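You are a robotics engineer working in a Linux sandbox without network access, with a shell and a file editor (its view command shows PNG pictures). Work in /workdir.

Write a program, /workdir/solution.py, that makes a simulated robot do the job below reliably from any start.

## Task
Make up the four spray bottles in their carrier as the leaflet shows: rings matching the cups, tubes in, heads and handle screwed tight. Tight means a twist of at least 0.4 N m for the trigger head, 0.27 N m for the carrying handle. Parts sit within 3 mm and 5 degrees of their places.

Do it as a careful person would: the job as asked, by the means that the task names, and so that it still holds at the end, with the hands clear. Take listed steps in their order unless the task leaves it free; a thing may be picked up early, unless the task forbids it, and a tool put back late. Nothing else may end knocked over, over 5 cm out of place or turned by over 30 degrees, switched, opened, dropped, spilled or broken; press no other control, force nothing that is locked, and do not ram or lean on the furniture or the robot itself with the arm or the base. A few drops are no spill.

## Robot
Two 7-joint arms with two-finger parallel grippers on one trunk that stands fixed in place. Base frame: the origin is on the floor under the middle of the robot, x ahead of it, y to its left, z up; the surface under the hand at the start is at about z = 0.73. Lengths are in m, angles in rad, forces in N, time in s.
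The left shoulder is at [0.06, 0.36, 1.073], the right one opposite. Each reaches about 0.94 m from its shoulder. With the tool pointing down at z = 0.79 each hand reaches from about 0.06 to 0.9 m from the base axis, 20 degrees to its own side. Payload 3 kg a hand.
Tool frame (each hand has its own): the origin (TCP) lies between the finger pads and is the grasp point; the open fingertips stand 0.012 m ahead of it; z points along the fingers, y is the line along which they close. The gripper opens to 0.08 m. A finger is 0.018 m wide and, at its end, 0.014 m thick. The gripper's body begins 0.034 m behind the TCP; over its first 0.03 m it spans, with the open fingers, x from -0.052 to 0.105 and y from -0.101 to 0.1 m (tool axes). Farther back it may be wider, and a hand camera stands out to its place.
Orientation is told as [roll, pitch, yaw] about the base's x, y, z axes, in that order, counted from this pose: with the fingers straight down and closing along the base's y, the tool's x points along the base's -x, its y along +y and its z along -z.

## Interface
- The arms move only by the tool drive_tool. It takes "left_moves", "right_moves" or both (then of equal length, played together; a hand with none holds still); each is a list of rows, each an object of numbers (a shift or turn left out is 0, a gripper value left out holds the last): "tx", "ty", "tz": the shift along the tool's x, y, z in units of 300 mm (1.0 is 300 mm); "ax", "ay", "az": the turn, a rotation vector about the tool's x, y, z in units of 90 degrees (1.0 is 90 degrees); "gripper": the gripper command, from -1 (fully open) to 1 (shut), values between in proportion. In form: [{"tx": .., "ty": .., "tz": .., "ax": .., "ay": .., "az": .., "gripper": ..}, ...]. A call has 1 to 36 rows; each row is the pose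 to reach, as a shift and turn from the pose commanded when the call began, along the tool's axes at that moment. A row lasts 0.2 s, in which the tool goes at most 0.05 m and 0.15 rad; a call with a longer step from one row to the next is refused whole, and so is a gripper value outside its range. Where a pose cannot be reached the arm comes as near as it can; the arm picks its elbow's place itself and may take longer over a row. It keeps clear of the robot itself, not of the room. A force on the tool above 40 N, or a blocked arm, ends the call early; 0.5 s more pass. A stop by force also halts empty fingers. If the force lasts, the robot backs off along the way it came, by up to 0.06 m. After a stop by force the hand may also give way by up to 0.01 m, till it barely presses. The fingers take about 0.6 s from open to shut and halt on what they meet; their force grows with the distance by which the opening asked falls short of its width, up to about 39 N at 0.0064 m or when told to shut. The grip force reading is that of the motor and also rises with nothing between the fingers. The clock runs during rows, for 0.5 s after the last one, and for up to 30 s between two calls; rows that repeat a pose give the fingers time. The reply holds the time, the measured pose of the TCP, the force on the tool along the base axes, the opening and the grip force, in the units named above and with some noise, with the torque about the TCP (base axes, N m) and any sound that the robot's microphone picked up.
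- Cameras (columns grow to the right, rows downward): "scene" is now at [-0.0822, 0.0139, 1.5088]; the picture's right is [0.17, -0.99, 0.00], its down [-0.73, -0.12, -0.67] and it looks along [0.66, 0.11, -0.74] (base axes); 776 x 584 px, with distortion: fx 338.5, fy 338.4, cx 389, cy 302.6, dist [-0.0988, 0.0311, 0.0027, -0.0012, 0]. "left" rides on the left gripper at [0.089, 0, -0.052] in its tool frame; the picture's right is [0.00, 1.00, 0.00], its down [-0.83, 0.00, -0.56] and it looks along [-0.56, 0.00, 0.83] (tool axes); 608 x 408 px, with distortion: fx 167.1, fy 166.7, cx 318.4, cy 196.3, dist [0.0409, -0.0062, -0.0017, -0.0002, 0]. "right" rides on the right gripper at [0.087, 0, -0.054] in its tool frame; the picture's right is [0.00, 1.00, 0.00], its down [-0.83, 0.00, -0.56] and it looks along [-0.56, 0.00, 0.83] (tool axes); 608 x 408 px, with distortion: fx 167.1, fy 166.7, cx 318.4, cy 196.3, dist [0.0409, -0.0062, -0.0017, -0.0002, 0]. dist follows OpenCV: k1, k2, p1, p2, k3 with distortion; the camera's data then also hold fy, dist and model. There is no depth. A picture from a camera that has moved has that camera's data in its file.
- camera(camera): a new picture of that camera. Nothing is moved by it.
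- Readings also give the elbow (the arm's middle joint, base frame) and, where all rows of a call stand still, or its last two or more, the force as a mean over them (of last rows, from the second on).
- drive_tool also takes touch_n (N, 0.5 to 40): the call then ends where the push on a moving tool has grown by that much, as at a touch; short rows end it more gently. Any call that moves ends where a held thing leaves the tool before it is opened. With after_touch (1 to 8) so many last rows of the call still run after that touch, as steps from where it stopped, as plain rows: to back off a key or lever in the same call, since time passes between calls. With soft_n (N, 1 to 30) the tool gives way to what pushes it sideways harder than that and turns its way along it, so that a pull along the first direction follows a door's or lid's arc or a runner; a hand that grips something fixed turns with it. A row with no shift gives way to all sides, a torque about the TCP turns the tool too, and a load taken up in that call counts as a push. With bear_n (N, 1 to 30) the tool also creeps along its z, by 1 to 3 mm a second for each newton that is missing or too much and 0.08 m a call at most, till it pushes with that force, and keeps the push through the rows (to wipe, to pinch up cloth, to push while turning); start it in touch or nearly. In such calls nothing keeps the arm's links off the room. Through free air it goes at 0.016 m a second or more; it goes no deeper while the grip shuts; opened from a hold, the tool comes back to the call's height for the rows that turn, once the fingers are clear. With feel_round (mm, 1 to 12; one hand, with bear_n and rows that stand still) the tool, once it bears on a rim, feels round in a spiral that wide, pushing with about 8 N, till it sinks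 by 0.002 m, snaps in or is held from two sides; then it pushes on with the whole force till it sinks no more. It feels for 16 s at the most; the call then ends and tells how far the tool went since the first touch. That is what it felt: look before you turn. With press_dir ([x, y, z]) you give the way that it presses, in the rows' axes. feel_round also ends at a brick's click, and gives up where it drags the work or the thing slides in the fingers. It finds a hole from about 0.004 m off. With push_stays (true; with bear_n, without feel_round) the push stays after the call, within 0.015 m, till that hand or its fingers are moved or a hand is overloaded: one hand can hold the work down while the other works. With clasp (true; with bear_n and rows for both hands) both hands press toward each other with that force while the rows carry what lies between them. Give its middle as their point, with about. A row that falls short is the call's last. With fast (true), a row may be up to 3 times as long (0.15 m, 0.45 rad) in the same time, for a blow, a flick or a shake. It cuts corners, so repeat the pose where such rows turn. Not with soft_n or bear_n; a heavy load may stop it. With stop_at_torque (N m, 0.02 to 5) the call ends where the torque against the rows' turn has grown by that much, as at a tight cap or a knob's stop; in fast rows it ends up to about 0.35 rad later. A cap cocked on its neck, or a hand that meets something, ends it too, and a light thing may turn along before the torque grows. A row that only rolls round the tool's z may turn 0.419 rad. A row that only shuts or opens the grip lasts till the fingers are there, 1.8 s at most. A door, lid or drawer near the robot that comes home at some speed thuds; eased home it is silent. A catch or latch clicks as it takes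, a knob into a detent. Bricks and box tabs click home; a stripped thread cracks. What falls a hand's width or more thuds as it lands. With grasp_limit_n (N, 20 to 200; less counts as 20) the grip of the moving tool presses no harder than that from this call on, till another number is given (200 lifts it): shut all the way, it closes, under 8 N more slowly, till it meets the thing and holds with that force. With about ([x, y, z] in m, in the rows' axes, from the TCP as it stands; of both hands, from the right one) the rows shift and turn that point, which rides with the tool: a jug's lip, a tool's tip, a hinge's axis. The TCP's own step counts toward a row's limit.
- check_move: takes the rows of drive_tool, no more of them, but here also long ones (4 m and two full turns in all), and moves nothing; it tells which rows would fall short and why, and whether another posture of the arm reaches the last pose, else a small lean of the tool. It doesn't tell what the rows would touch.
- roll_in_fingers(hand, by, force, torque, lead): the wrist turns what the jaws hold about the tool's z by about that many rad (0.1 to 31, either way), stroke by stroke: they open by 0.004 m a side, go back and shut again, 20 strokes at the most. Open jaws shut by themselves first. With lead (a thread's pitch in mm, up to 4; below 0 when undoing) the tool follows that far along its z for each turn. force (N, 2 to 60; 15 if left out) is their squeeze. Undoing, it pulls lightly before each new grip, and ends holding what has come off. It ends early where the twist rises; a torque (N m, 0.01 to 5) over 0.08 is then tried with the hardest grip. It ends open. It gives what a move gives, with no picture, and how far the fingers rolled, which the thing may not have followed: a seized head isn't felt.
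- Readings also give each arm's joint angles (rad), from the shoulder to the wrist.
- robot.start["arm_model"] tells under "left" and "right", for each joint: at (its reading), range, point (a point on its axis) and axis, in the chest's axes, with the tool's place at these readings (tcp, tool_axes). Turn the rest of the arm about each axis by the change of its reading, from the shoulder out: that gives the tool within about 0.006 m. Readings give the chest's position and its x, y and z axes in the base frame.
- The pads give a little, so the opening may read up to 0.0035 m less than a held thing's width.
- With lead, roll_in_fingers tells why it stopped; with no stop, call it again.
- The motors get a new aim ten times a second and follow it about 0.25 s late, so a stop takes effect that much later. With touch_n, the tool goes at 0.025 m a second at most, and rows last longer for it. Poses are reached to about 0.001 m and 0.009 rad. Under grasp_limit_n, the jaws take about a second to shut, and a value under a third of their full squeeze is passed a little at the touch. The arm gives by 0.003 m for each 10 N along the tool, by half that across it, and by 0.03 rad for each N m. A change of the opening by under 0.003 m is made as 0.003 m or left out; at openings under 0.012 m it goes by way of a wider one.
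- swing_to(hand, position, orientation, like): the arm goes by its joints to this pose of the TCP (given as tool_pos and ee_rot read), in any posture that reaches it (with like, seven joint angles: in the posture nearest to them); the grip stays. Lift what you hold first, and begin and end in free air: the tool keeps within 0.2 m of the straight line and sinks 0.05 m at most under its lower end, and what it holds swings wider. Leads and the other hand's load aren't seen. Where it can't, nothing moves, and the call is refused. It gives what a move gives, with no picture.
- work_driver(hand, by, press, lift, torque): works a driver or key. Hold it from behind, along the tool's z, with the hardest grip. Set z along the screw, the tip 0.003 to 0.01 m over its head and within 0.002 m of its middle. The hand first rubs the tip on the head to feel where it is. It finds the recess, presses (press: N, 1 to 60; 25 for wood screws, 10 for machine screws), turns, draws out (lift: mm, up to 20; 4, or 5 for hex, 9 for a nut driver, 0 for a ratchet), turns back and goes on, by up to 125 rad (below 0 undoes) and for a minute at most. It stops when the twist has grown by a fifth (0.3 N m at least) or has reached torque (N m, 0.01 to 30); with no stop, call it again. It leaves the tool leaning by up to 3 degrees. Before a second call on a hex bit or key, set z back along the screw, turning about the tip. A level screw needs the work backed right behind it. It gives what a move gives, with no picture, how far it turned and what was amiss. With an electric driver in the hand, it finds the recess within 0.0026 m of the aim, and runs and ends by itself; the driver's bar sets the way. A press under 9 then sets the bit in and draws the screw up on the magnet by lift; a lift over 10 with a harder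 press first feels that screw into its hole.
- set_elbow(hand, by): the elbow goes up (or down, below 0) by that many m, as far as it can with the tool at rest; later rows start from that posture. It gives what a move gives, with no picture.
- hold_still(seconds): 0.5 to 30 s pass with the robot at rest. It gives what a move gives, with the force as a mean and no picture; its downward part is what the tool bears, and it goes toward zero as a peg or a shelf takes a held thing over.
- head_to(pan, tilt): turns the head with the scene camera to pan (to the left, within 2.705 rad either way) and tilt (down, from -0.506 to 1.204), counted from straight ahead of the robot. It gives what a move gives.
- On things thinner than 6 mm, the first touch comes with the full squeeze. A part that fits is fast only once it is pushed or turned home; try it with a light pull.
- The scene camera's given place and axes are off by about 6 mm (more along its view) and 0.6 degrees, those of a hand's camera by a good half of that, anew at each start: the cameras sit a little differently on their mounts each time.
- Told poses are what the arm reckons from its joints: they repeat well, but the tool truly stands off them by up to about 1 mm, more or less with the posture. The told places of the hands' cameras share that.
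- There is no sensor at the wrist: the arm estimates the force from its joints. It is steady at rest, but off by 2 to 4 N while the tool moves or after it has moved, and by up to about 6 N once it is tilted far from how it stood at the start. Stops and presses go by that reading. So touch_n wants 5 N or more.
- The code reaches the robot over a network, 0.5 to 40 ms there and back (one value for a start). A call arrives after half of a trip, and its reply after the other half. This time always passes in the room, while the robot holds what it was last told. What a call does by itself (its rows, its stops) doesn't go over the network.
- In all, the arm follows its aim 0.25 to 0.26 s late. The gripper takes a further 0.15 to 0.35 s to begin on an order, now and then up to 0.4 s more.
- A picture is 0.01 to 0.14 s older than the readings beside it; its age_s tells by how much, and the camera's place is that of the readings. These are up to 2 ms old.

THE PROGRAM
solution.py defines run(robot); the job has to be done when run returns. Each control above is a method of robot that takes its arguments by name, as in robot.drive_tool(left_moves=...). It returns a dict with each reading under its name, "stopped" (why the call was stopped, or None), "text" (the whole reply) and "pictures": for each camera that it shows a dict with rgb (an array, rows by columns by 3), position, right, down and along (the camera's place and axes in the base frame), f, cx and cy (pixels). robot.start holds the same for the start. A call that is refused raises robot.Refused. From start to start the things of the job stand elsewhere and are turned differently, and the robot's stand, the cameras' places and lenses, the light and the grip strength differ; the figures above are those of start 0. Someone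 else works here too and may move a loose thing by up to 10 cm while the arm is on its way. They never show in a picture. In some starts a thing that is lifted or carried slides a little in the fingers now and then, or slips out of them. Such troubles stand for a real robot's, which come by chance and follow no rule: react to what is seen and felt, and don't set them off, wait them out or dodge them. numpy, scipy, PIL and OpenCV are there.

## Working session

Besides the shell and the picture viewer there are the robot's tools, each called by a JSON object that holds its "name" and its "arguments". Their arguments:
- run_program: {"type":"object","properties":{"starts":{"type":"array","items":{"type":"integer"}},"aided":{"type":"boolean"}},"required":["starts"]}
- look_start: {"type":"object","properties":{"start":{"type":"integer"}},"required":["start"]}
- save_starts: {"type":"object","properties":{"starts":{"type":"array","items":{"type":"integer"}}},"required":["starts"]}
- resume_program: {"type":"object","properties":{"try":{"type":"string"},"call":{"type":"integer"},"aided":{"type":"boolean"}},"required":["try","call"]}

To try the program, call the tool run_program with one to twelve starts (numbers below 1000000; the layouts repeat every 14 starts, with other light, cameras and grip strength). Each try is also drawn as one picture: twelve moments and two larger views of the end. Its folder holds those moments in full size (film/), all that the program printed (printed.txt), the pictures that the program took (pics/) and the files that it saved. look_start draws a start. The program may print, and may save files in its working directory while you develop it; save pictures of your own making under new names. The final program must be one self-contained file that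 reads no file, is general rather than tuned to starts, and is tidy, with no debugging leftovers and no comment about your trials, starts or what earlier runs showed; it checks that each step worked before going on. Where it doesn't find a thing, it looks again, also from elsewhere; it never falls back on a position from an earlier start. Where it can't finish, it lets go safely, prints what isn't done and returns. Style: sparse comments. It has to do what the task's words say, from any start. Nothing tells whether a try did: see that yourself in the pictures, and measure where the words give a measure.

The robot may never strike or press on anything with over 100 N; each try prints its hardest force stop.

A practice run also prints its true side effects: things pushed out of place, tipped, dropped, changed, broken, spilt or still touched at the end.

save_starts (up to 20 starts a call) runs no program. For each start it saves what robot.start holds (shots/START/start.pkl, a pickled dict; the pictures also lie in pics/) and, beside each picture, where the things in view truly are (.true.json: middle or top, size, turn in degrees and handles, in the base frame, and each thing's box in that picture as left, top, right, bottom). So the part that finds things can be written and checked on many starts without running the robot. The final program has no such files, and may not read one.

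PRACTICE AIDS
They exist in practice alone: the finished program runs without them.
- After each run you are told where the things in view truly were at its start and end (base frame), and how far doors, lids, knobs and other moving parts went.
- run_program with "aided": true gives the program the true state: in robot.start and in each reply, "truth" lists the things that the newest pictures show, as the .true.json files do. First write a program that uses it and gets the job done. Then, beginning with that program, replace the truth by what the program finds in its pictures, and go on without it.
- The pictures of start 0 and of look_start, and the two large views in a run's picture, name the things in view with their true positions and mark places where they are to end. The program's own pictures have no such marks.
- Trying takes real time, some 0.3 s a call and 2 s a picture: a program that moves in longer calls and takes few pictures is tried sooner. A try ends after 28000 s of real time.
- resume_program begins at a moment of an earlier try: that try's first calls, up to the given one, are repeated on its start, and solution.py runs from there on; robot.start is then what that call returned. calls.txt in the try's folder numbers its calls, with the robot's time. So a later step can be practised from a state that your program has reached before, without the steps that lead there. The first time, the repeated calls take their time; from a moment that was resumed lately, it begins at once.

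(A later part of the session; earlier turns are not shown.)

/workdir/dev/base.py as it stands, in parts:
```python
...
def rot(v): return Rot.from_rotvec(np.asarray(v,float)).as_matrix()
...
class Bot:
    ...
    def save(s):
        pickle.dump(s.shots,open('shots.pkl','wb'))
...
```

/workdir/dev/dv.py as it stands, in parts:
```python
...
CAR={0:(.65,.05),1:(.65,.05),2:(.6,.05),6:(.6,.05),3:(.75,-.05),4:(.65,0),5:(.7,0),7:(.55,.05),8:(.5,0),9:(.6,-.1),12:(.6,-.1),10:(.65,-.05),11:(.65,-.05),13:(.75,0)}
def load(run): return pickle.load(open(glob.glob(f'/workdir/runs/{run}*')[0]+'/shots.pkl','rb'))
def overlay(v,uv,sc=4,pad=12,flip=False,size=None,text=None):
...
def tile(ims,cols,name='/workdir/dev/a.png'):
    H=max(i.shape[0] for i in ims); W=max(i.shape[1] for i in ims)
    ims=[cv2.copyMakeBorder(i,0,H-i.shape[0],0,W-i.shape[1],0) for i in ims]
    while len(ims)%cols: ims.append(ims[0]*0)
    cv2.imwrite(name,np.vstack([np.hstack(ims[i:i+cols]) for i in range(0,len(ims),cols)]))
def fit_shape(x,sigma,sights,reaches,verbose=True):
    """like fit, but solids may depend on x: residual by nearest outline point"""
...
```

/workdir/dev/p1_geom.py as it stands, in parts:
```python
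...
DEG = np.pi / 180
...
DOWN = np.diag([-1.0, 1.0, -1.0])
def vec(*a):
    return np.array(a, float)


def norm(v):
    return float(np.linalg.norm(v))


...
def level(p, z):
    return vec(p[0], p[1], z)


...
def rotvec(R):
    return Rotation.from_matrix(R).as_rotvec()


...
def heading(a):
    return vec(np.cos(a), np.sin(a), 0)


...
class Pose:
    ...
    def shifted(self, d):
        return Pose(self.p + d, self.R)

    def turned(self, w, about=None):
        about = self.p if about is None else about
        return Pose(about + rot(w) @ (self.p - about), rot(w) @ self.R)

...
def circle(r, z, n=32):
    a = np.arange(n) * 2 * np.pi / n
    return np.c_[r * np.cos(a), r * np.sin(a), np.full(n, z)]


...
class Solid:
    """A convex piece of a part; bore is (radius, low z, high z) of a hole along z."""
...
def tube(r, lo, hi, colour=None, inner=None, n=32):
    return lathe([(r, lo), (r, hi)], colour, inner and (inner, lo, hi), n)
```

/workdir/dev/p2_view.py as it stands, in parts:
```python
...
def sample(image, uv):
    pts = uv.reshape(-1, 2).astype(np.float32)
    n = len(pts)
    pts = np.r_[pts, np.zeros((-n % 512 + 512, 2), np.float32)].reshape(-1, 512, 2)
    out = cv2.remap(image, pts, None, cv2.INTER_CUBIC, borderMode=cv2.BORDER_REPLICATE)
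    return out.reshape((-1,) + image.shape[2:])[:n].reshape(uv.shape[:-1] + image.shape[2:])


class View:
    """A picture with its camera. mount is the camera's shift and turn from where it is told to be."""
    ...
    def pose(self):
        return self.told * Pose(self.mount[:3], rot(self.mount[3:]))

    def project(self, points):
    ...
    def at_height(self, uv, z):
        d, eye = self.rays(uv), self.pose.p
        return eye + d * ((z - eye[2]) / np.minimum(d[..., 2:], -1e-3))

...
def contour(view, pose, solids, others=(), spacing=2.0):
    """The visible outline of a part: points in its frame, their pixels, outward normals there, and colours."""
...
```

View /workdir/dev/a.png

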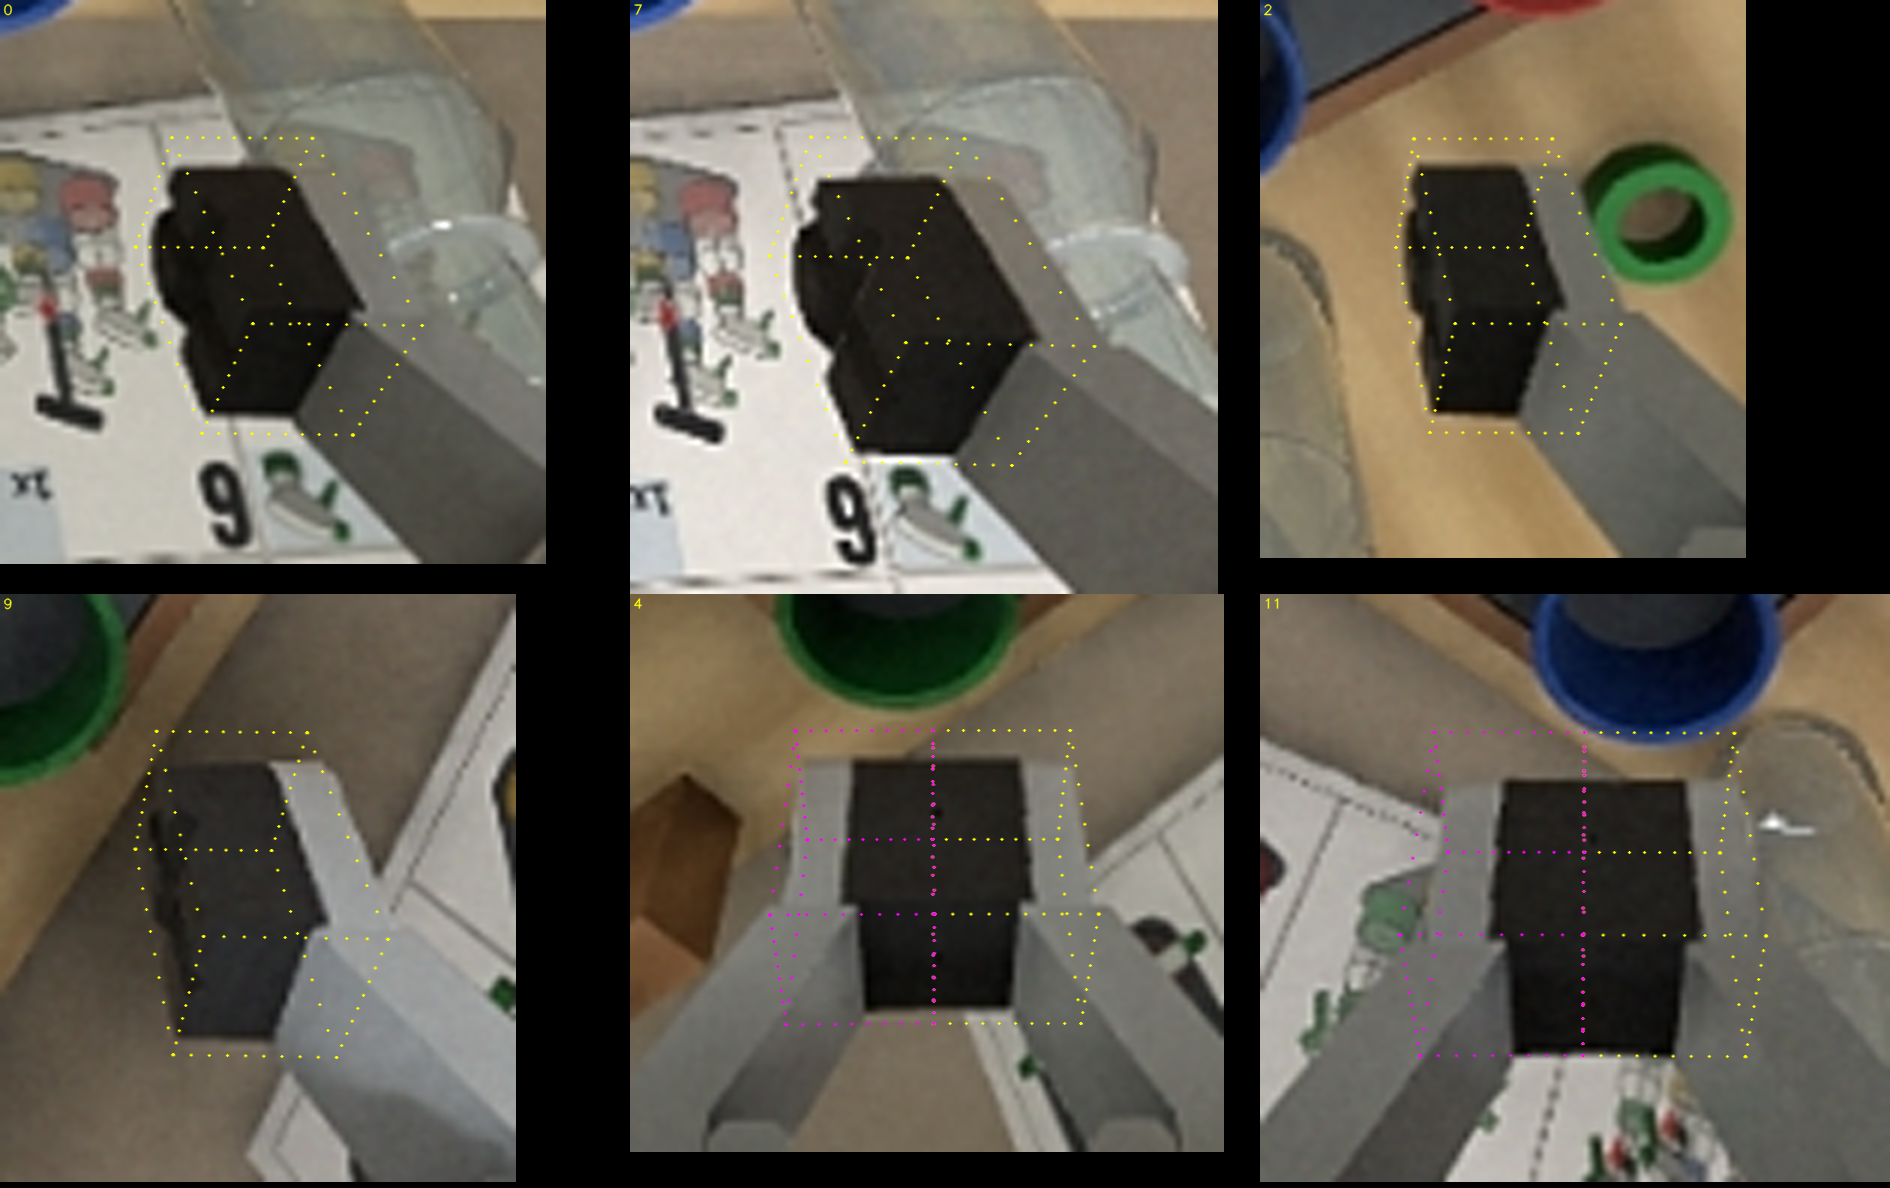

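```bash
cd /workdir/dev; cat > t1.py <<'E'
from dv import *
sh=load('006')+load('005')[:3]
gaps=[.08,.08,.04,.04,0,0,.08]*2+[0]*3
M={'left':np.zeros(6),'right':np.zeros(6)}
BL=[Solid(box((-.012,.012),(-.075,.075),(-.04,.014))),Solid(box((-.03,.035),(-.11,.11),(-.1,-.032)))]
V=[View(p,M[p['cam']],[(Pose(*p['pose']),BL)]) for p in sh]
W=[View(p,M[p['cam']]) for p in sh]
CUP={'blue':(1,1),'green':(1,-1),'red':(-1,1),'yellow':(-1,-1)}
def sights(x):
    M['right'][:]=x[9:15]; M['left'][:]=x[15:21]
    cx,cy,yaw,dx,dy,zt,ro,ri,zb=x[:9]; C=Pose([cx,cy,0],rot([0,0,yaw]))
    cups={k:(C*Pose([sx*dx,sy*dy,0]),[tube(ro,zb,zt,k,ri)]) for k,(sx,sy) in CUP.items()}
    w,y0,y1,z0,z1=x[21:]
    pads=[(v,Pose(*p['pose']),[Solid(box((-w,w),(s*(g/2+y0),s*(g/2+y1)),(z0,z1)),'black') for s in (1,-1)],[]) for v,p,g in zip(W,sh,gaps)]
    return [(v,*cups[k],[cups[j] for j in CUP if j!=k]) for v in V for k in CUP]+pads
x=np.r_[0.64,0.055,0,0.0525,0.0525,0.787,0.032,0.0287,0.748,np.load('fix1.npy'),.0085,.001,.009,-.008,.009]
sg=np.r_[.01,.01,.05,[.005]*6,np.tile([.003]*3+[.006]*3,2),[.002]*5]
x,sp,r,mk=fit_shape(x,sg,sights,[5,4,3,2,1.5,1.5])
print(x[:9],'\n',x[9:]*1000,'\n',sp*1000)
print([round(np.median(abs(a)),2) for a in r[-17:]])
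for j in (0,7):
    v=V[j]; T=Pose(*sh[j]['pose']).inv()*v.pose; print('\n',T.p,T.z,T.R[:,0])
np.save('fix2.npy',x[9:21]); S=sights(x)
tile([overlay(W[j],contour(*S[68+j])[1],sc=4) for j in (0,7,2,9,4,11)],2)
E
python3 t1.py
cat > t4.py <<'E'
from dv import *
sh=load('005')+load('006'); fx=np.load('fix2.npy'); M={'right':fx[:6],'left':fx[6:]}
BL=[Solid(box((-.012,.012),(-.075,.075),(-.04,.012))),Solid(box((-.03,.035),(-.11,.11),(-.1,-.032)))]
V=[View(p,M[p['cam']],[(Pose(*p['pose']),BL)]) for p in sh]
ims=[]
def go(name,x,sg,model,views,show,reaches=[10,8,5,3,2,1.5]):
    S=lambda y:[(V[j],*model(y),[]) for j in views]
    x,sp,r,mk=fit_shape(x,sg,S,reaches,False); print(name,x,'\n  sp',sp*1000,[(len(a),round(np.median(abs(a)),2)) for a in r])
    for j in show: ims.append(overlay(V[j],contour(V[j],*model(x))[1],size=420,flip=True,text=name))
go('ring',[.425,.107,.741,.754,.021,.013],[.002]*6,lambda x:(Pose([x[0],x[1],0]),[tube(x[4],x[2],x[3],'red',x[5])]),[10,12,13,14,17,22],[10])
go('flange',[.723,.197,.862,.865,.018,.012],[.002,.002,.005,.005,.003,.003],lambda x:(Pose([x[0],x[1],0]),[tube(x[4],x[2],x[3],'any',x[5])]),[7,8,19,20],[7,8,19],[4,3,2,1.5])
go('tube',[.73,-.197,.880,.883,.0115,.895,.005],[.002,.002,.005,.005,.003,.003,.003],lambda x:(Pose([x[0],x[1],0]),[tube(x[4],x[2],x[3],'white'),tube(x[6],x[3],x[5],'white')]),[6,11,12,13,14,16,22],[6,13])
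def hd(x):
    B=tube(x[4],-x[5],x[5]); return Pose([x[0],x[1],0],rot([0,0,x[2]])),[Solid(B.verts[:,[2,1,0]]+[0,0,x[3]],'black'),tube(x[6],.78,x[3],'any')]
print(V[9].at_height(np.array([[378,150.],[295,230]]),.98),V[9].at_height(np.array([[302,45.]]),.78))
tile(ims+[overlay(V[8],np.array([[260,50],[380,280.]]),size=840,flip=True)],3)
E
python3 t4.py; cp a.png b.png; python3 t1.py >/dev/null
```

```text
5 9308 med 0.347 in 0.77
4 9328 med 0.366 in 0.77
3 9261 med 0.356 in 0.78
2 9045 med 0.334 in 0.8
1.5 8840 med 0.31 in 0.83
1.5 8818 med 0.308 in 0.84
[0.6396 0.0556 0.0027 0.0525 0.0526 0.7877 0.0319 0.0287 0.7479] 
 [-1.1223  0.0275 -3.5797 -9.4512  4.8146  1.716  -1.4852  2.8177  4.3013 -0.6178  2.104  -3.3803  8.5347  0.0998  8.5312 -6.7377  8.8118] 
 [0.039  0.0356 0.6067 0.0283 0.0312 0.1298 0.0256 0.0302 0.136  0.0605 0.0898 0.1332 0.3381 0.3385 0.5469 0.0833 0.1377 0.1521 0.5246 0.4425 0.6536 0.0823 0.0498 0.0428 0.1377 0.1462]
[np.float64(0.37), np.float64(0.46), np.float64(0.33), np.float64(0.55), np.float64(0.21), np.float64(0.28), np.float64(0.44), np.float64(0.9), np.float64(0.48), np.float64(0.44), np.float64(0.32), np.float64(1.01), np.float64(1.24), np.float64(0.43), np.float64(0.14), np.float64(0.31), np.float64(0.42)]

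 [ 0.0886 -0.0011 -0.0568] [-0.569   0.0051  0.8223] [ 0.002   1.     -0.0048]

 [ 0.0821 -0.0006 -0.0515] [-0.5622  0.0028  0.827 ] [ 0.0048  1.     -0.0001]
ring [0.4248 0.1076 0.7443 0.7561 0.0209 0.0133] 
  sp [0.0612 0.0478 0.2139 0.1605 0.0666 0.0831] [(197, np.float64(0.18)), (46, np.float64(0.86)), (45, np.float64(0.53)), (45, np.float64(0.45)), (31, np.float64(0.54)), (49, np.float64(0.23))]
flange [0.7221 0.1973 0.8634 0.8644 0.0177 0.0114] 
  sp [0.0985 0.0515 0.1659 0.187  0.0707 0.0689] [(111, np.float64(0.19)), (162, np.float64(0.47)), (75, np.float64(0.76)), (68, np.float64(0.3))]
tube [ 0.7292 -0.1971  0.8795  0.8821  0.0113  0.8948  0.0056] 
  sp [0.4124 0.1776 0.3761 0.4538 0.316  0.2979 0.1716] [(42, np.float64(0.22)), (9, np.float64(0.88)), (0, np.float64(nan)), (0, np.float64(nan)), (0, np.float64(nan)), (4, np.float64(0.33)), (0, np.float64(nan))]
[[0.6435 0.4683 0.98  ]
 [0.6772 0.4511 0.98  ]] [[0.6836 0.4413 0.78  ]]
numpy/_core/fromnumeric.py:3860: RuntimeWarning: Mean of empty slice.
  return _methods._mean(a, axis=axis, dtype=dtype,
numpy/_core/_methods.py:144: RuntimeWarning: invalid value encountered in scalar divide
  ret = ret.dtype.type(ret / rcount)
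```

View /workdir/dev/b.png

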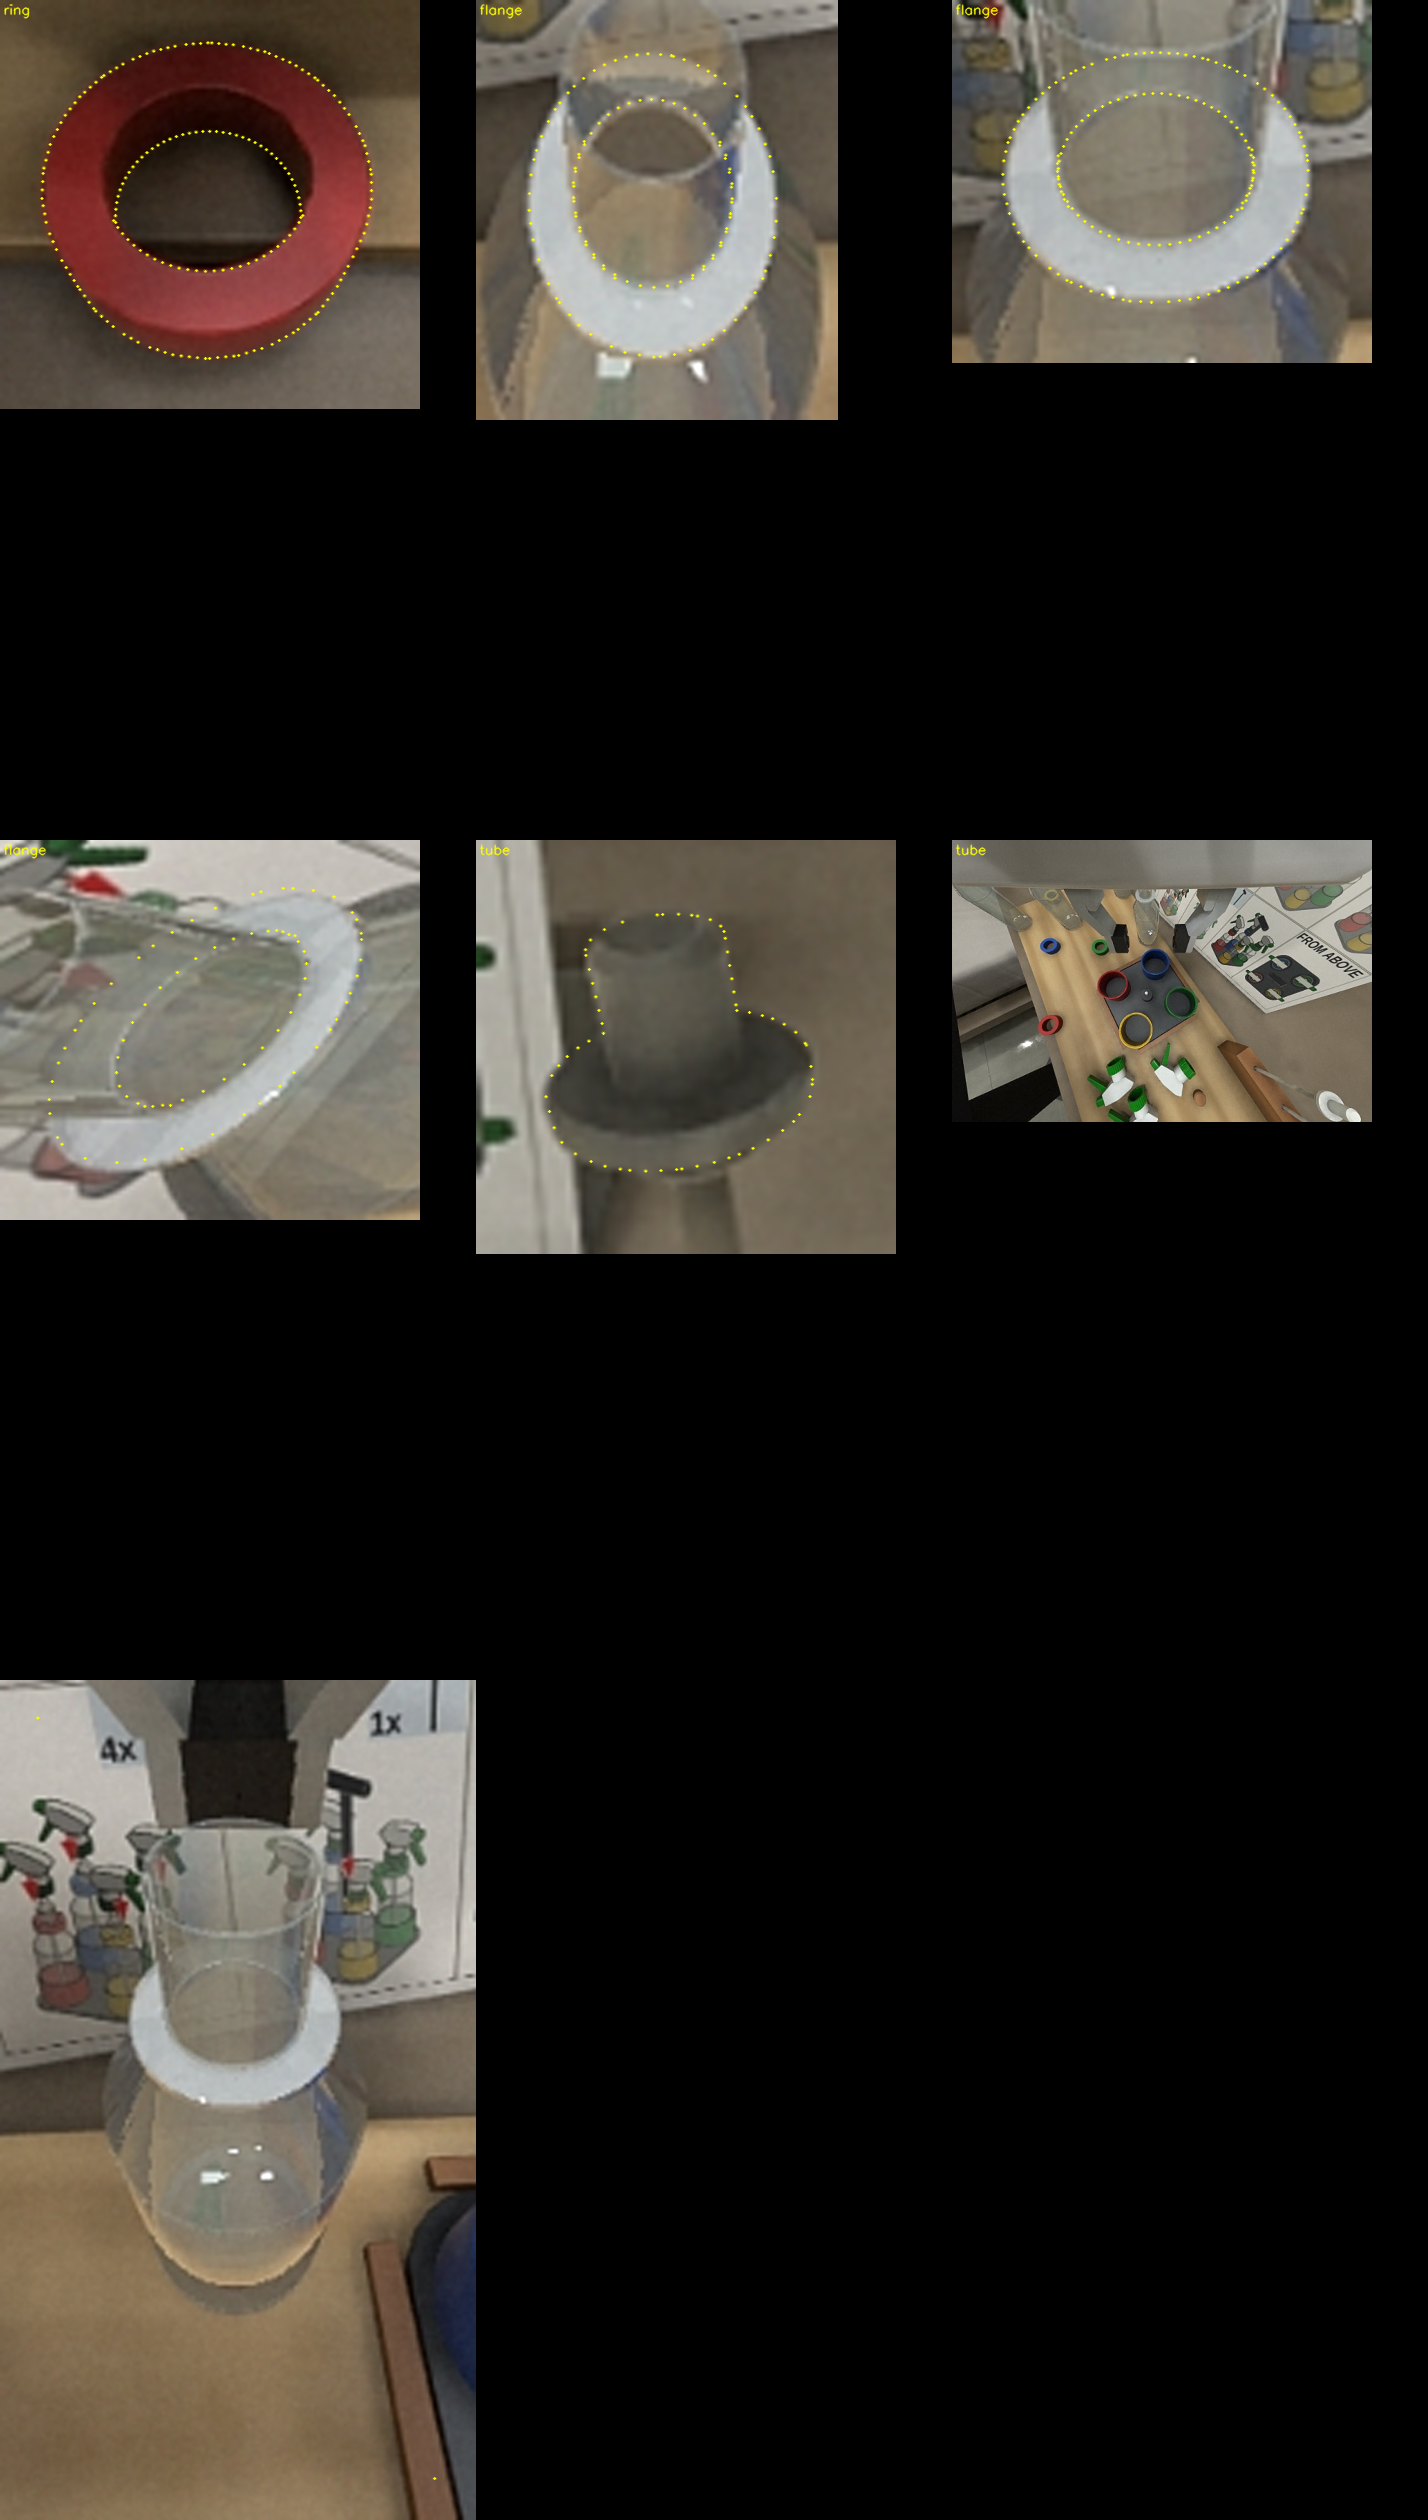

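```bash
cd /workdir/dev
cat > t5.py <<'E'
from dv import *
sh=load('005')+load('006'); fx=np.load('fix2.npy'); M={'right':fx[:6],'left':fx[6:]}
V=[View(p,M[p['cam']]) for p in sh]
ims=[]
for j,c,z in ((3,(.612,-.097),.757),(3,(.612,-.097),.768),(4,(.501,-.055),.757),(4,(.501,-.055),.768)):
    g=np.arange(-.055,.055,.00015); gx,gy=np.meshgrid(g,-g); im=sample(V[j].rgb,V[j].project(np.stack([gx+c[0],gy+c[1],gx*0+z],-1)))
    im=np.clip(im[...,::-1]*1.4,0,255).astype(np.uint8).copy()
    for k in range(-50,51,10):
        u=int((k/1000+.055)/.00015); cv2.line(im,(u,0),(u,999),(200,100,0)); cv2.line(im,(0,u),(999,u),(200,100,0)); cv2.putText(im,str(k),(u,12),0,.4,(255,255,255)); cv2.putText(im,str(-k),(0,u),0,.4,(255,255,255))
    ims.append(im); print(V[j].pose.p)
tile([ims[0],ims[2]],2)
E
python3 t5.py
```

```text
[ 0.5501 -0.0494  0.8532]
[ 0.5501 -0.0494  0.8532]
[ 0.4485 -0.091   0.8538]
[ 0.4485 -0.091   0.8538]
```

View /workdir/dev/a.png

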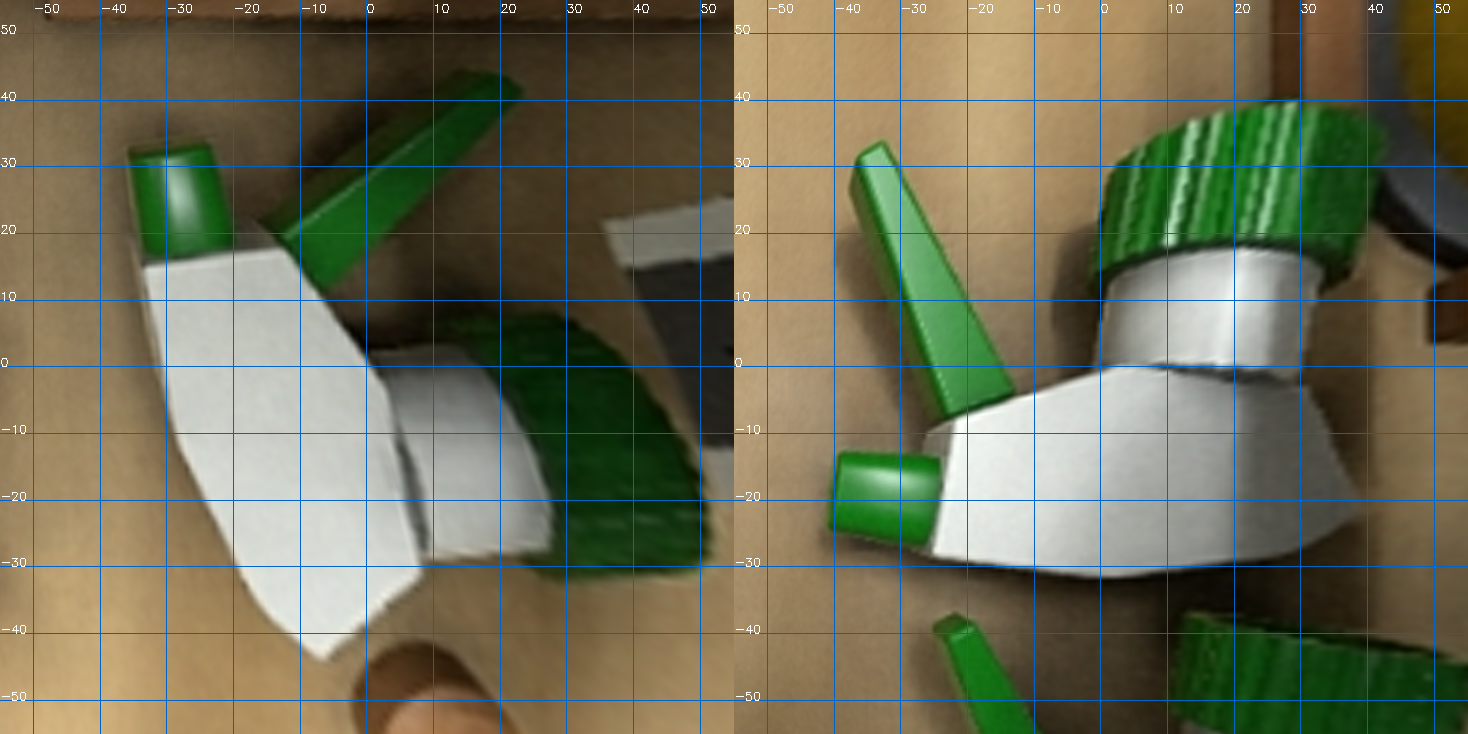

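```bash
cd /workdir/dev; cat > t6.py <<'E'
from dv import *
sh=load('005')+load('006'); fx=np.load('fix2.npy'); M={'right':fx[:6],'left':fx[6:]}
BL=[Solid(box((-.012,.012),(-.075,.075),(-.04,.012))),Solid(box((-.03,.035),(-.11,.11),(-.1,-.032)))]
V=[View(p,M[p['cam']],[(Pose(*p['pose']),BL)]) for p in sh]
def prism(pts): return np.array([[x,s*w,z] for x,z,w in pts for s in (1,-1)])
s0=np.array([16,17,12.5,33, -13,33,13,33,35,41,35,58,10,60,-12,56,-21,49, 11, 5.5,51,50, 24,38,33,41,4, 50,2,54,4,4])/1000
def model(s):
    body=prism([(x,z,s[18]) for x,z in s[4:18].reshape(-1,2)])
    noz=np.vstack([circle(s[19],x,16) for x in (.034,s[20])])[:,[2,1,0]]+[0,0,s[21]]
    trig=prism([(s[22],s[23],s[26]),(s[24],s[25],s[26]),(s[27],s[28],s[31]),(s[29],s[30],s[31])])
    return [tube(s[0],0,s[1],'green'),tube(s[2],s[1],s[3],'white'),Solid(body,'white'),Solid(noz,'green'),Solid(trig,'green')]
def init(c,yaw,side,tilt=99):
    x=-heading(yaw*DEG); z=side*np.cross(Z,x); z=z*np.sin(tilt*DEG)+Z*np.cos(tilt*DEG); R=np.c_[x,np.cross(z,x),z]
    return Pose(np.array(c)-R@[.0185,0,.03],R)
H=[init((.612,-.097,.754),-79,1),init((.501,-.055,.754),-7,1),init((.513,-.122,.754),-7,1),init((.498,-.379,.75),72,-1,97)]
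views=[[0,1,3,11,12,13,14,16,17,22],[4,11,12,13,14,16,17,22],[4,11,12,13,14,17],[5]]
def poses(x): return [h.turned(x[6*i+3:6*i+6],h([.01,0,.035])).shifted(x[6*i:6*i+3]) for i,h in enumerate(H)]
def S(x):
    m=model(x[24:]); P=poses(x)
    return [(V[j],P[i],m,[(P[k],m) for k in range(4) if k!=i]) for i in range(4) for j in views[i]]
x=np.r_[np.zeros(24),s0]
x,sp,r,mk=fit_shape(x,np.r_[np.tile([.003]*3+[.1]*3,4),[.0005]*len(s0)],S,[10,8,6])
x,sp,r,mk=fit_shape(x,np.r_[np.tile([.003]*3+[.1]*3,4),[.003]*len(s0)],S,[6,5,4,3,2,2,1.5])
print(np.round(x[24:]*1000,1),'\n',np.round(sp[24:]*1000,1))
for p in poses(x): print(p.p,p([.0185,0,.03]),p.R[2])
m=model(x[24:]); P=poses(x); np.save('head.npy',x[24:]); pickle.dump([(p.p,p.R) for p in P],open('heads1.pkl','wb'))
tile([overlay(V[j],contour(V[j],P[i],m)[1],size=460,flip=True) for i,j in ((0,3),(1,4),(2,4),(3,5),(0,0),(1,12),(1,11),(0,14))],4)
E
python3 t6.py
```

```text
10 2498 med 0.747 in 0.53
8 2557 med 0.661 in 0.59
6 2547 med 0.559 in 0.64
6 2535 med 0.431 in 0.73
5 2505 med 0.424 in 0.75
4 2495 med 0.423 in 0.75
3 2473 med 0.419 in 0.76
2 2442 med 0.397 in 0.78
2 2431 med 0.395 in 0.78
1.5 2407 med 0.369 in 0.79
[ 16.3  14.7  13.1  33.  -12.1  30.7  14.   30.   36.2  39.5  35.1  59.7  10.   59.5 -14.8  53.  -23.3  46.    8.7   7.   51.   51.9  24.4  38.1  33.7  41.6   4.5  51.5   3.5  54.2   5.2   5.1] 
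 [0.1 0.1 0.1 3.  0.4 0.4 0.8 0.3 0.3 0.3 0.4 0.2 0.8 0.2 0.6 0.3 0.2 0.2 0.1 0.1 0.2 0.2 1.9 2.4 1.5 2.6 0.4 0.2 0.3 0.2 0.3 0.3]
[ 0.6442 -0.1062  0.7598] [ 0.6115 -0.0937  0.7553] [ 0.0074 -0.988  -0.1545]
[ 0.5192 -0.0281  0.7594] [ 0.4971 -0.0553  0.755 ] [ 0.0105 -0.9878 -0.1555]
[ 0.5318 -0.0953  0.7588] [ 0.51   -0.1227  0.7546] [ 0.0032 -0.9897 -0.1432]
[ 0.5314 -0.3735  0.7548] [ 0.4972 -0.381   0.7513] [-0.0693  0.9948 -0.0748]
```

View /workdir/dev/a.png

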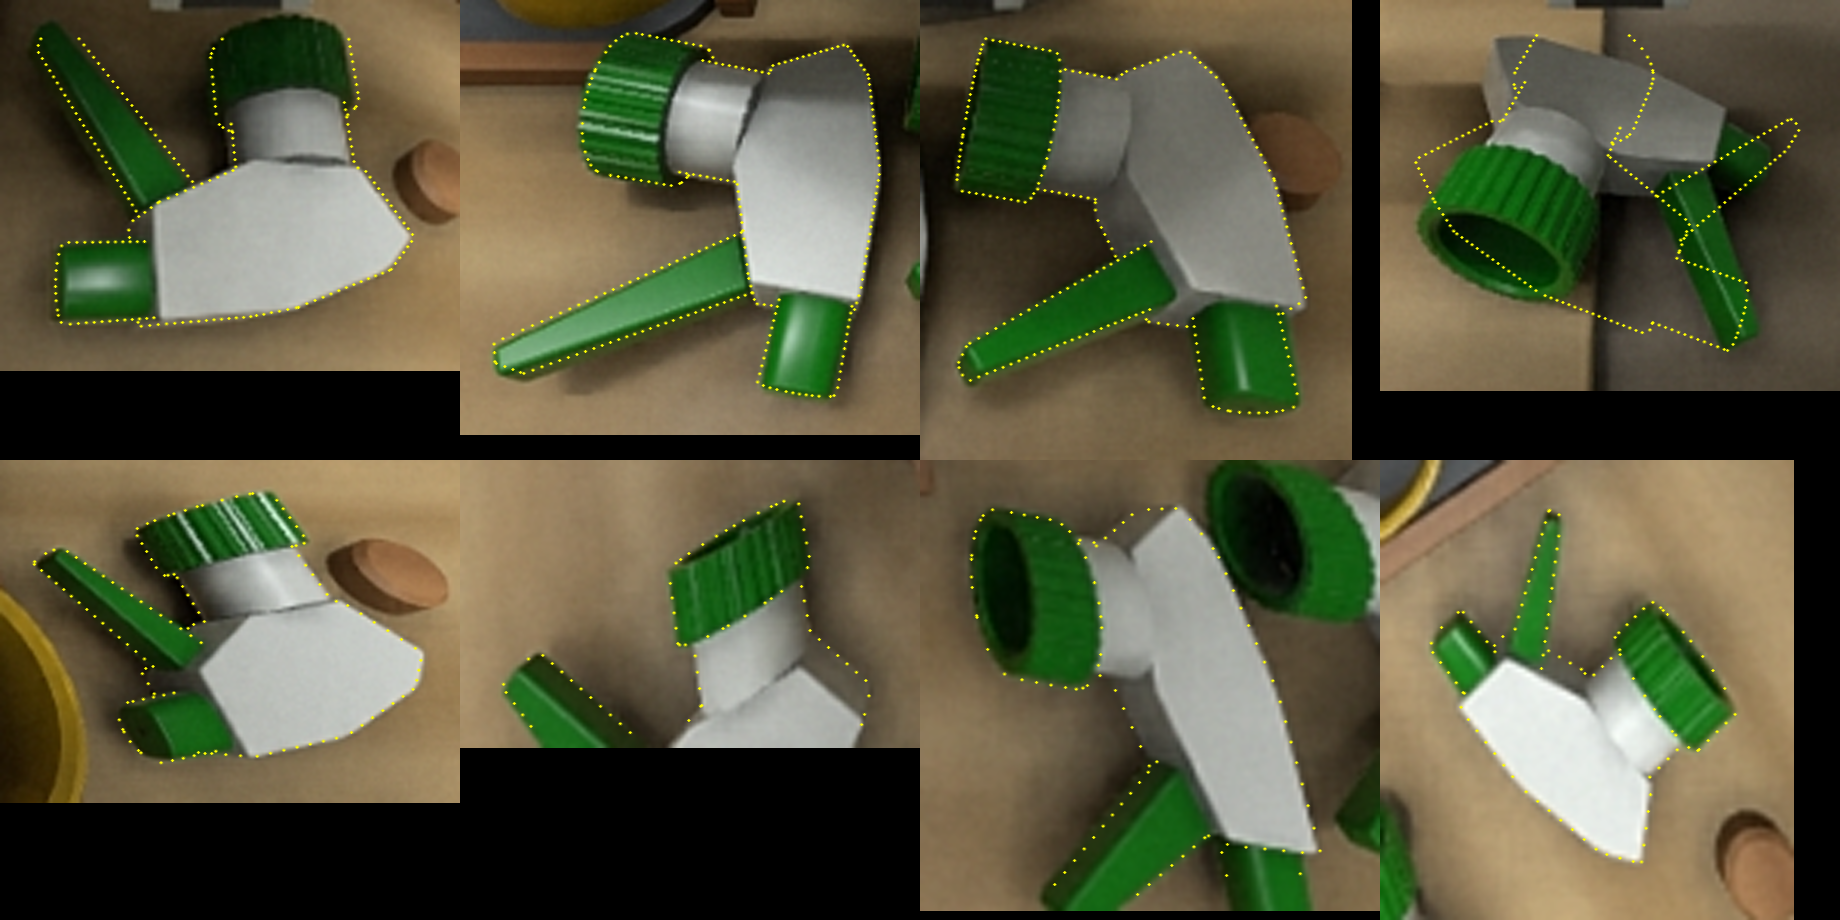

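```bash
cd /workdir; cat > dev/base.py <<'E'
import pickle,time
exec(open('/workdir/dev/p1_geom.py').read()); exec(open('/workdir/dev/p2_view.py').read())
np.set_printoptions(precision=4,suppress=True,linewidth=200)
def Rz(a): return rot([0,0,a*DEG])
def Ry(a): return rot([0,a*DEG,0])
def Rx(a): return rot([a*DEG,0,0])
def G(gap): return float(np.clip(1-gap/0.04,-1,1))
class Bot:
    def __init__(s,robot):
        s.r=robot; s.last=robot.start; s.shots=[]
    def pose(s,h):
        return Pose(s.last[h+'_tool_pos'], Rotation.from_euler('xyz',s.last[h+'_ee_rot']).as_matrix()@DOWN)
    def do(s,name,**k):
        s.last=getattr(s.r,name)(**k); return s.last
    def say(s,h,tag=''):
        l=s.last; P=s.pose(h)
        extra=[x for x in l['text'].split('\n') if not x.startswith(('t:','left_','right_','chest','head pan','left joints','right joints'))]
        print(tag,h[0],P.p,np.round(np.array(l[h+'_ee_rot'])/DEG,1),'F',l[h+'_ft_force'],'T',l[h+'_torque'],'gap',l[h+'_finger_gap'],l[h+'_grip_force'],l['stopped'] or '',*extra)
    def rel(s,h,d=(0,0,0),w=(0,0,0),n=None,grip=None,step=0.04,astep=0.13,hold=0,tool=False,**k):
        R=s.pose(h).R
        d=np.array(d,float); w=np.array(w,float)
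        if not tool: d=R.T@d; w=R.T@w
        n=n or max(1,int(np.ceil(max(norm(d)/step,norm(w)/astep))))
        rows=[]
        for i in range(1,min(n,36)+1):
            row=dict(zip(('tx','ty','tz','ax','ay','az'),[float(v) for v in np.r_[d*i/n/0.3,w*i/n/(np.pi/2)]]))
            if grip is not None: row['gripper']=G(grip)
            rows.append(row)
        rows+=[rows[-1]]*min(hold,36-len(rows))
        r=s.do('drive_tool',**{h+'_moves':rows},**k); r['_n']=n; return r
    def move(s,h,p=None,R=None,fine=False,**k):
        T=s.pose(h); T=Pose(T.p if p is None else p,T.R if R is None else R)
        for it in range(6):
            P=s.pose(h); r=s.rel(h,T.p-P.p,rotvec(T.R@P.R.T),**k)
            P=s.pose(h); e=norm(T.p-P.p); ea=norm(rotvec(T.R@P.R.T))
            if r['stopped'] or (r['_n']<=36 and (not fine or it>=2 or (e<0.0005 and ea<0.005))): break
        if e>0.004 or ea>0.03 or r['stopped']: print('move',h,'err',P.p-T.p,round(ea,3),r['stopped'])
        return r
    def grip(s,h,gap,**k): return s.rel(h,grip=gap,**k)
    def shot(s,c,tag=''):
        r=s.r.camera(camera=c); pic=dict(r['pictures'][c]); pic['tag']=tag; pic['cam']=c; pic['truth']=r.get('truth')
        if c!='scene': P=s.pose(c); pic['pose']=(P.p,P.R); pic['gap']=s.last[c+'_finger_gap']
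        s.shots.append(pic); s.save(); return pic
    def truth(s,name,near):
        t=[x for x in s.last.get('truth',[]) if name in x['name']]
        if t: x=min(t,key=lambda x:norm(np.array(x['centre'])-near)); print('   truth',x['name'],x['centre'],x['yaw'],x['tilt']); return x
    def save(s):
        pickle.dump(s.shots,open('shots.pkl','wb'))
E
cat > dev/e1.py <<'E'
def run(robot):
    b=Bot(robot); L,R='left','right'
    red=vec(.5875,.1075,0); yel=vec(.5875,.0025,0)
    b.move(R,[0.5,-0.3,1.1],DOWN)
    def bottle(src,dst):
        b.move(L,[*src,0.95],DOWN,grip=0.05,fine=True)
        b.move(L,[*src,0.88],fine=True); b.shot(L,'bottle pre')
        b.grip(L,0,grasp_limit_n=25); b.say(L,'gripped')
        b.move(L,[*src,1.06]); b.move(L,level(dst,1.06)); b.move(L,level(dst,.945),DOWN,fine=True); b.shot(L,'above cup'); b.say(L)
        b.rel(L,[0,0,-.07],touch_n=8,step=.01); b.say(L,'down')
    bottle((.562,.35),yel)
    for i in range(2):
        b.rel(L,w=[0,0,-.5]); b.say(L,'turn')
    b.rel(L,w=[0,0,1.0]); b.say(L,'turn back')
    b.grip(L,.05); b.move(L,level(yel,.98)); b.shot(L,'placed'); b.truth('bottle',level(yel,.82))
    # ring
    b.move(L,[.425,.107,.98]); b.move(L,[.425,.107,.80],grip=.07,fine=True); b.move(L,[.425,.107,.7545],fine=True); b.shot(L,'ring pre')
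    b.grip(L,0); b.say(L,'ring'); b.move(L,[.425,.107,.98]); b.move(L,level(yel,.98)); b.move(L,level(yel,.925),DOWN,fine=True); b.shot(L,'ring above')
    b.rel(L,[0,0,-.06],touch_n=8,step=.01); b.say(L,'ring down'); b.truth('red',level(yel,.87))
    b.grip(L,.06); b.move(L,level(yel,.96)); b.shot(L,'ring placed'); b.truth('red',level(yel,.87))
    b.move(L,[.5,.3,1.1])
    # tube
    t=vec(.731,-.1425,0)
    b.move(R,level(t,.96),DOWN,grip=.03,fine=True); b.move(R,level(t,.8945),fine=True); b.shot(R,'tube pre')
    b.grip(R,0,grasp_limit_n=25); b.say(R,'tube'); b.move(R,level(t,1.08)); b.move(R,level(yel,1.08)); b.move(R,level(yel,1.065),DOWN,fine=True); b.shot(R,'tube above'); b.truth('tube',level(yel,1))
    b.rel(R,[0,0,-.12],touch_n=8,step=.02); b.say(R,'tube down'); b.rel(R,[0,0,-.05],touch_n=8,step=.01); b.say(R,'tube down'); b.truth('tube',level(yel,.85))
    b.grip(R,.04); b.move(R,level(yel,.96)); b.shot(R,'tube placed'); b.truth('tube',level(yel,.85)); b.truth('bottle',level(yel,.82))
    b.move(R,[.5,-.2,1.05])
E
cat dev/base.py dev/e1.py > solution.py
```

```text
(no output)
```

{"name": "run_program", "arguments": {"starts": [1], "aided": true}}

```text
start 1: the program ran to its end; ended at 73 s after 60 calls; force stops 0; side effects: none; picture: runs/007_start1/film.png
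truly, at the start (base frame, m): clear bottle middle [0.44, 0.414, 0.816], turned 85.0 degrees; red neck ring middle [0.425, 0.107, 0.747], turned -72.0 degrees; dip tube middle [0.731, -0.143, 0.818], turned -90.0 degrees; clear bottle middle [0.562, 0.35, 0.816], turned -83.0 degrees; blue neck ring middle [0.486, 0.301, 0.747], turned 41.0 degrees; dip tube middle [0.73, -0.197, 0.818], turned -90.0 degrees; clear bottle middle [0.723, 0.197, 0.816], turned 59.0 degrees; yellow neck ring middle [0.547, 0.458, 0.747], turned 74.0 degrees; dip tube middle [0.729, -0.251, 0.818], turned -90.0 degrees; clear bottle middle [0.739, 0.379, 0.816], turned -169.0 degrees; green neck ring middle [0.598, 0.233, 0.747], turned 32.0 degrees; dip tube middle [0.73, -0.307, 0.818], turned -90.0 degrees; trigger head middle [0.501, -0.055, 0.754], turned -7.0 degrees; trigger head middle [0.612, -0.097, 0.754], turned -79.0 degrees; trigger head middle [0.498, -0.379, 0.75], turned 72.0 degrees; trigger head middle [0.513, -0.122, 0.754], turned -7.0 degrees
truly, at the end (base frame, m): clear bottle middle [0.44, 0.414, 0.816], turned 85.0 degrees; red neck ring middle [0.587, 0.003, 0.874], turned -72.0 degrees; dip tube middle [0.587, 0.003, 0.836], turned -52.0 degrees; clear bottle middle [0.586, 0.003, 0.822], turned -85.0 degrees; blue neck ring middle [0.486, 0.301, 0.747], turned 41.0 degrees; dip tube middle [0.73, -0.197, 0.818], turned -90.0 degrees; clear bottle middle [0.723, 0.197, 0.816], turned 59.0 degrees; yellow neck ring middle [0.547, 0.458, 0.747], turned 74.0 degrees; dip tube middle [0.729, -0.251, 0.818], turned -90.0 degrees; clear bottle middle [0.739, 0.379, 0.816], turned -169.0 degrees; green neck ring middle [0.598, 0.233, 0.747], turned 32.0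 degrees; dip tube middle [0.73, -0.307, 0.818], turned -90.0 degrees; trigger head middle [0.501, -0.055, 0.754], turned -7.0 degrees; trigger head middle [0.612, -0.097, 0.754], turned -79.0 degrees; trigger head middle [0.498, -0.379, 0.75], turned 72.0 degrees; trigger head middle [0.513, -0.122, 0.754], turned -7.0 degrees
gripped l [0.562  0.3497 0.8802] [0. 0. 0.] F [-1.2, 0.0, -2.3] T [-0.04, -0.08, -0.04] gap 0.0235 22.6 
 l [0.5871 0.0017 0.9455] [0. 0. 0.] F [-0.5, 0.0, -0.6] T [-0.07, 0.11, -0.03] gap 0.0235 22.4 
down l [0.5872 0.0016 0.8864] [0. 0. 0.] F [1.0, -1.3, -2.2] T [0.29, 0.15, -0.01] gap 0.0235 22.4 stopped in row 8 (left hand): the force on the tool changed by as much as was asked; the commanded pose now lies on the row's line, as far along as the tool got stopped in row 8 (left hand): the force on the tool changed by as much as was asked; the commanded pose now lies on the row's line, as far along as the tool got
turn l [0.5868 0.0013 0.8865] [  0.    0.1 -28.6] F [0.8, -0.6, -1.0] T [0.29, 0.15, -0.03] gap 0.0235 22.9 
turn l [0.5876 0.0028 0.8863] [  0.1   0.1 -56.9] F [0.4, 0.2, -0.7] T [0.09, 0.06, 0.01] gap 0.0235 22.8 
turn back l [0.5871 0.0022 0.8864] [ 0.1  0.1 -0.2] F [1.7, -0.8, -2.5] T [0.09, 0.03, 0.08] gap 0.0235 22.2 
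   truth clear bottle [0.586, 0.003, 0.822] -83.0 0
ring l [0.4246 0.1073 0.7546] [ 0.1 -0.4 -0.2] F [2.4, 0.7, -0.8] T [-0.15, 0.27, 0.11] gap 0.0405 22.4 
ring down l [0.5873 0.0023 0.8815] [-0.3 -0.1 -0.2] F [-0.5, -1.7, -1.0] T [0.31, 0.01, 0.11] gap 0.0403 22.7 stopped in row 6 (left hand): the force on the tool changed by as much as was asked; the commanded pose now lies on the row's line, as far along as the tool got stopped in row 6 (left hand): the force on the tool changed by as much as was asked; the commanded pose now lies on the row's line, as far along as the tool got
   truth red neck ring [0.588, 0.002, 0.875] -73.0 1
   truth red neck ring [0.587, 0.002, 0.874] -72.0 0
tube r [ 0.7312 -0.1427  0.8948] [ 0.4 -0.2  0. ] F [1.3, 0.1, 0.4] T [0.0, 0.01, 0.04] gap 0.0099 23.4 
   truth dip tube [0.586, 0.002, 0.989] -64.0 1
tube down r [0.5869 0.0016 0.9448] [0.1 0.3 0. ] F [0.8, -0.3, 1.2] T [-0.1, 0.09, 0.11] gap 0.0101 23.7 
tube down r [0.5871 0.0029 0.9128] [0.1 0.2 0. ] F [0.3, -0.1, 2.6] T [-0.07, -0.03, -0.04] gap 0.0101 23.8 stopped in row 5 (right hand): the force on the tool changed by as much as was asked; the commanded pose now lies on the row's line, as far along as the tool got stopped in row 5 (right hand): the force on the tool changed by as much as was asked; the commanded pose now lies on the row's line, as far along as the tool got
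   truth dip tube [0.587, 0.003, 0.836] -53.0 1
   truth dip tube [0.587, 0.003, 0.836] -52.0 0
   truth clear bottle [0.586, 0.003, 0.822] -85.0 0
```

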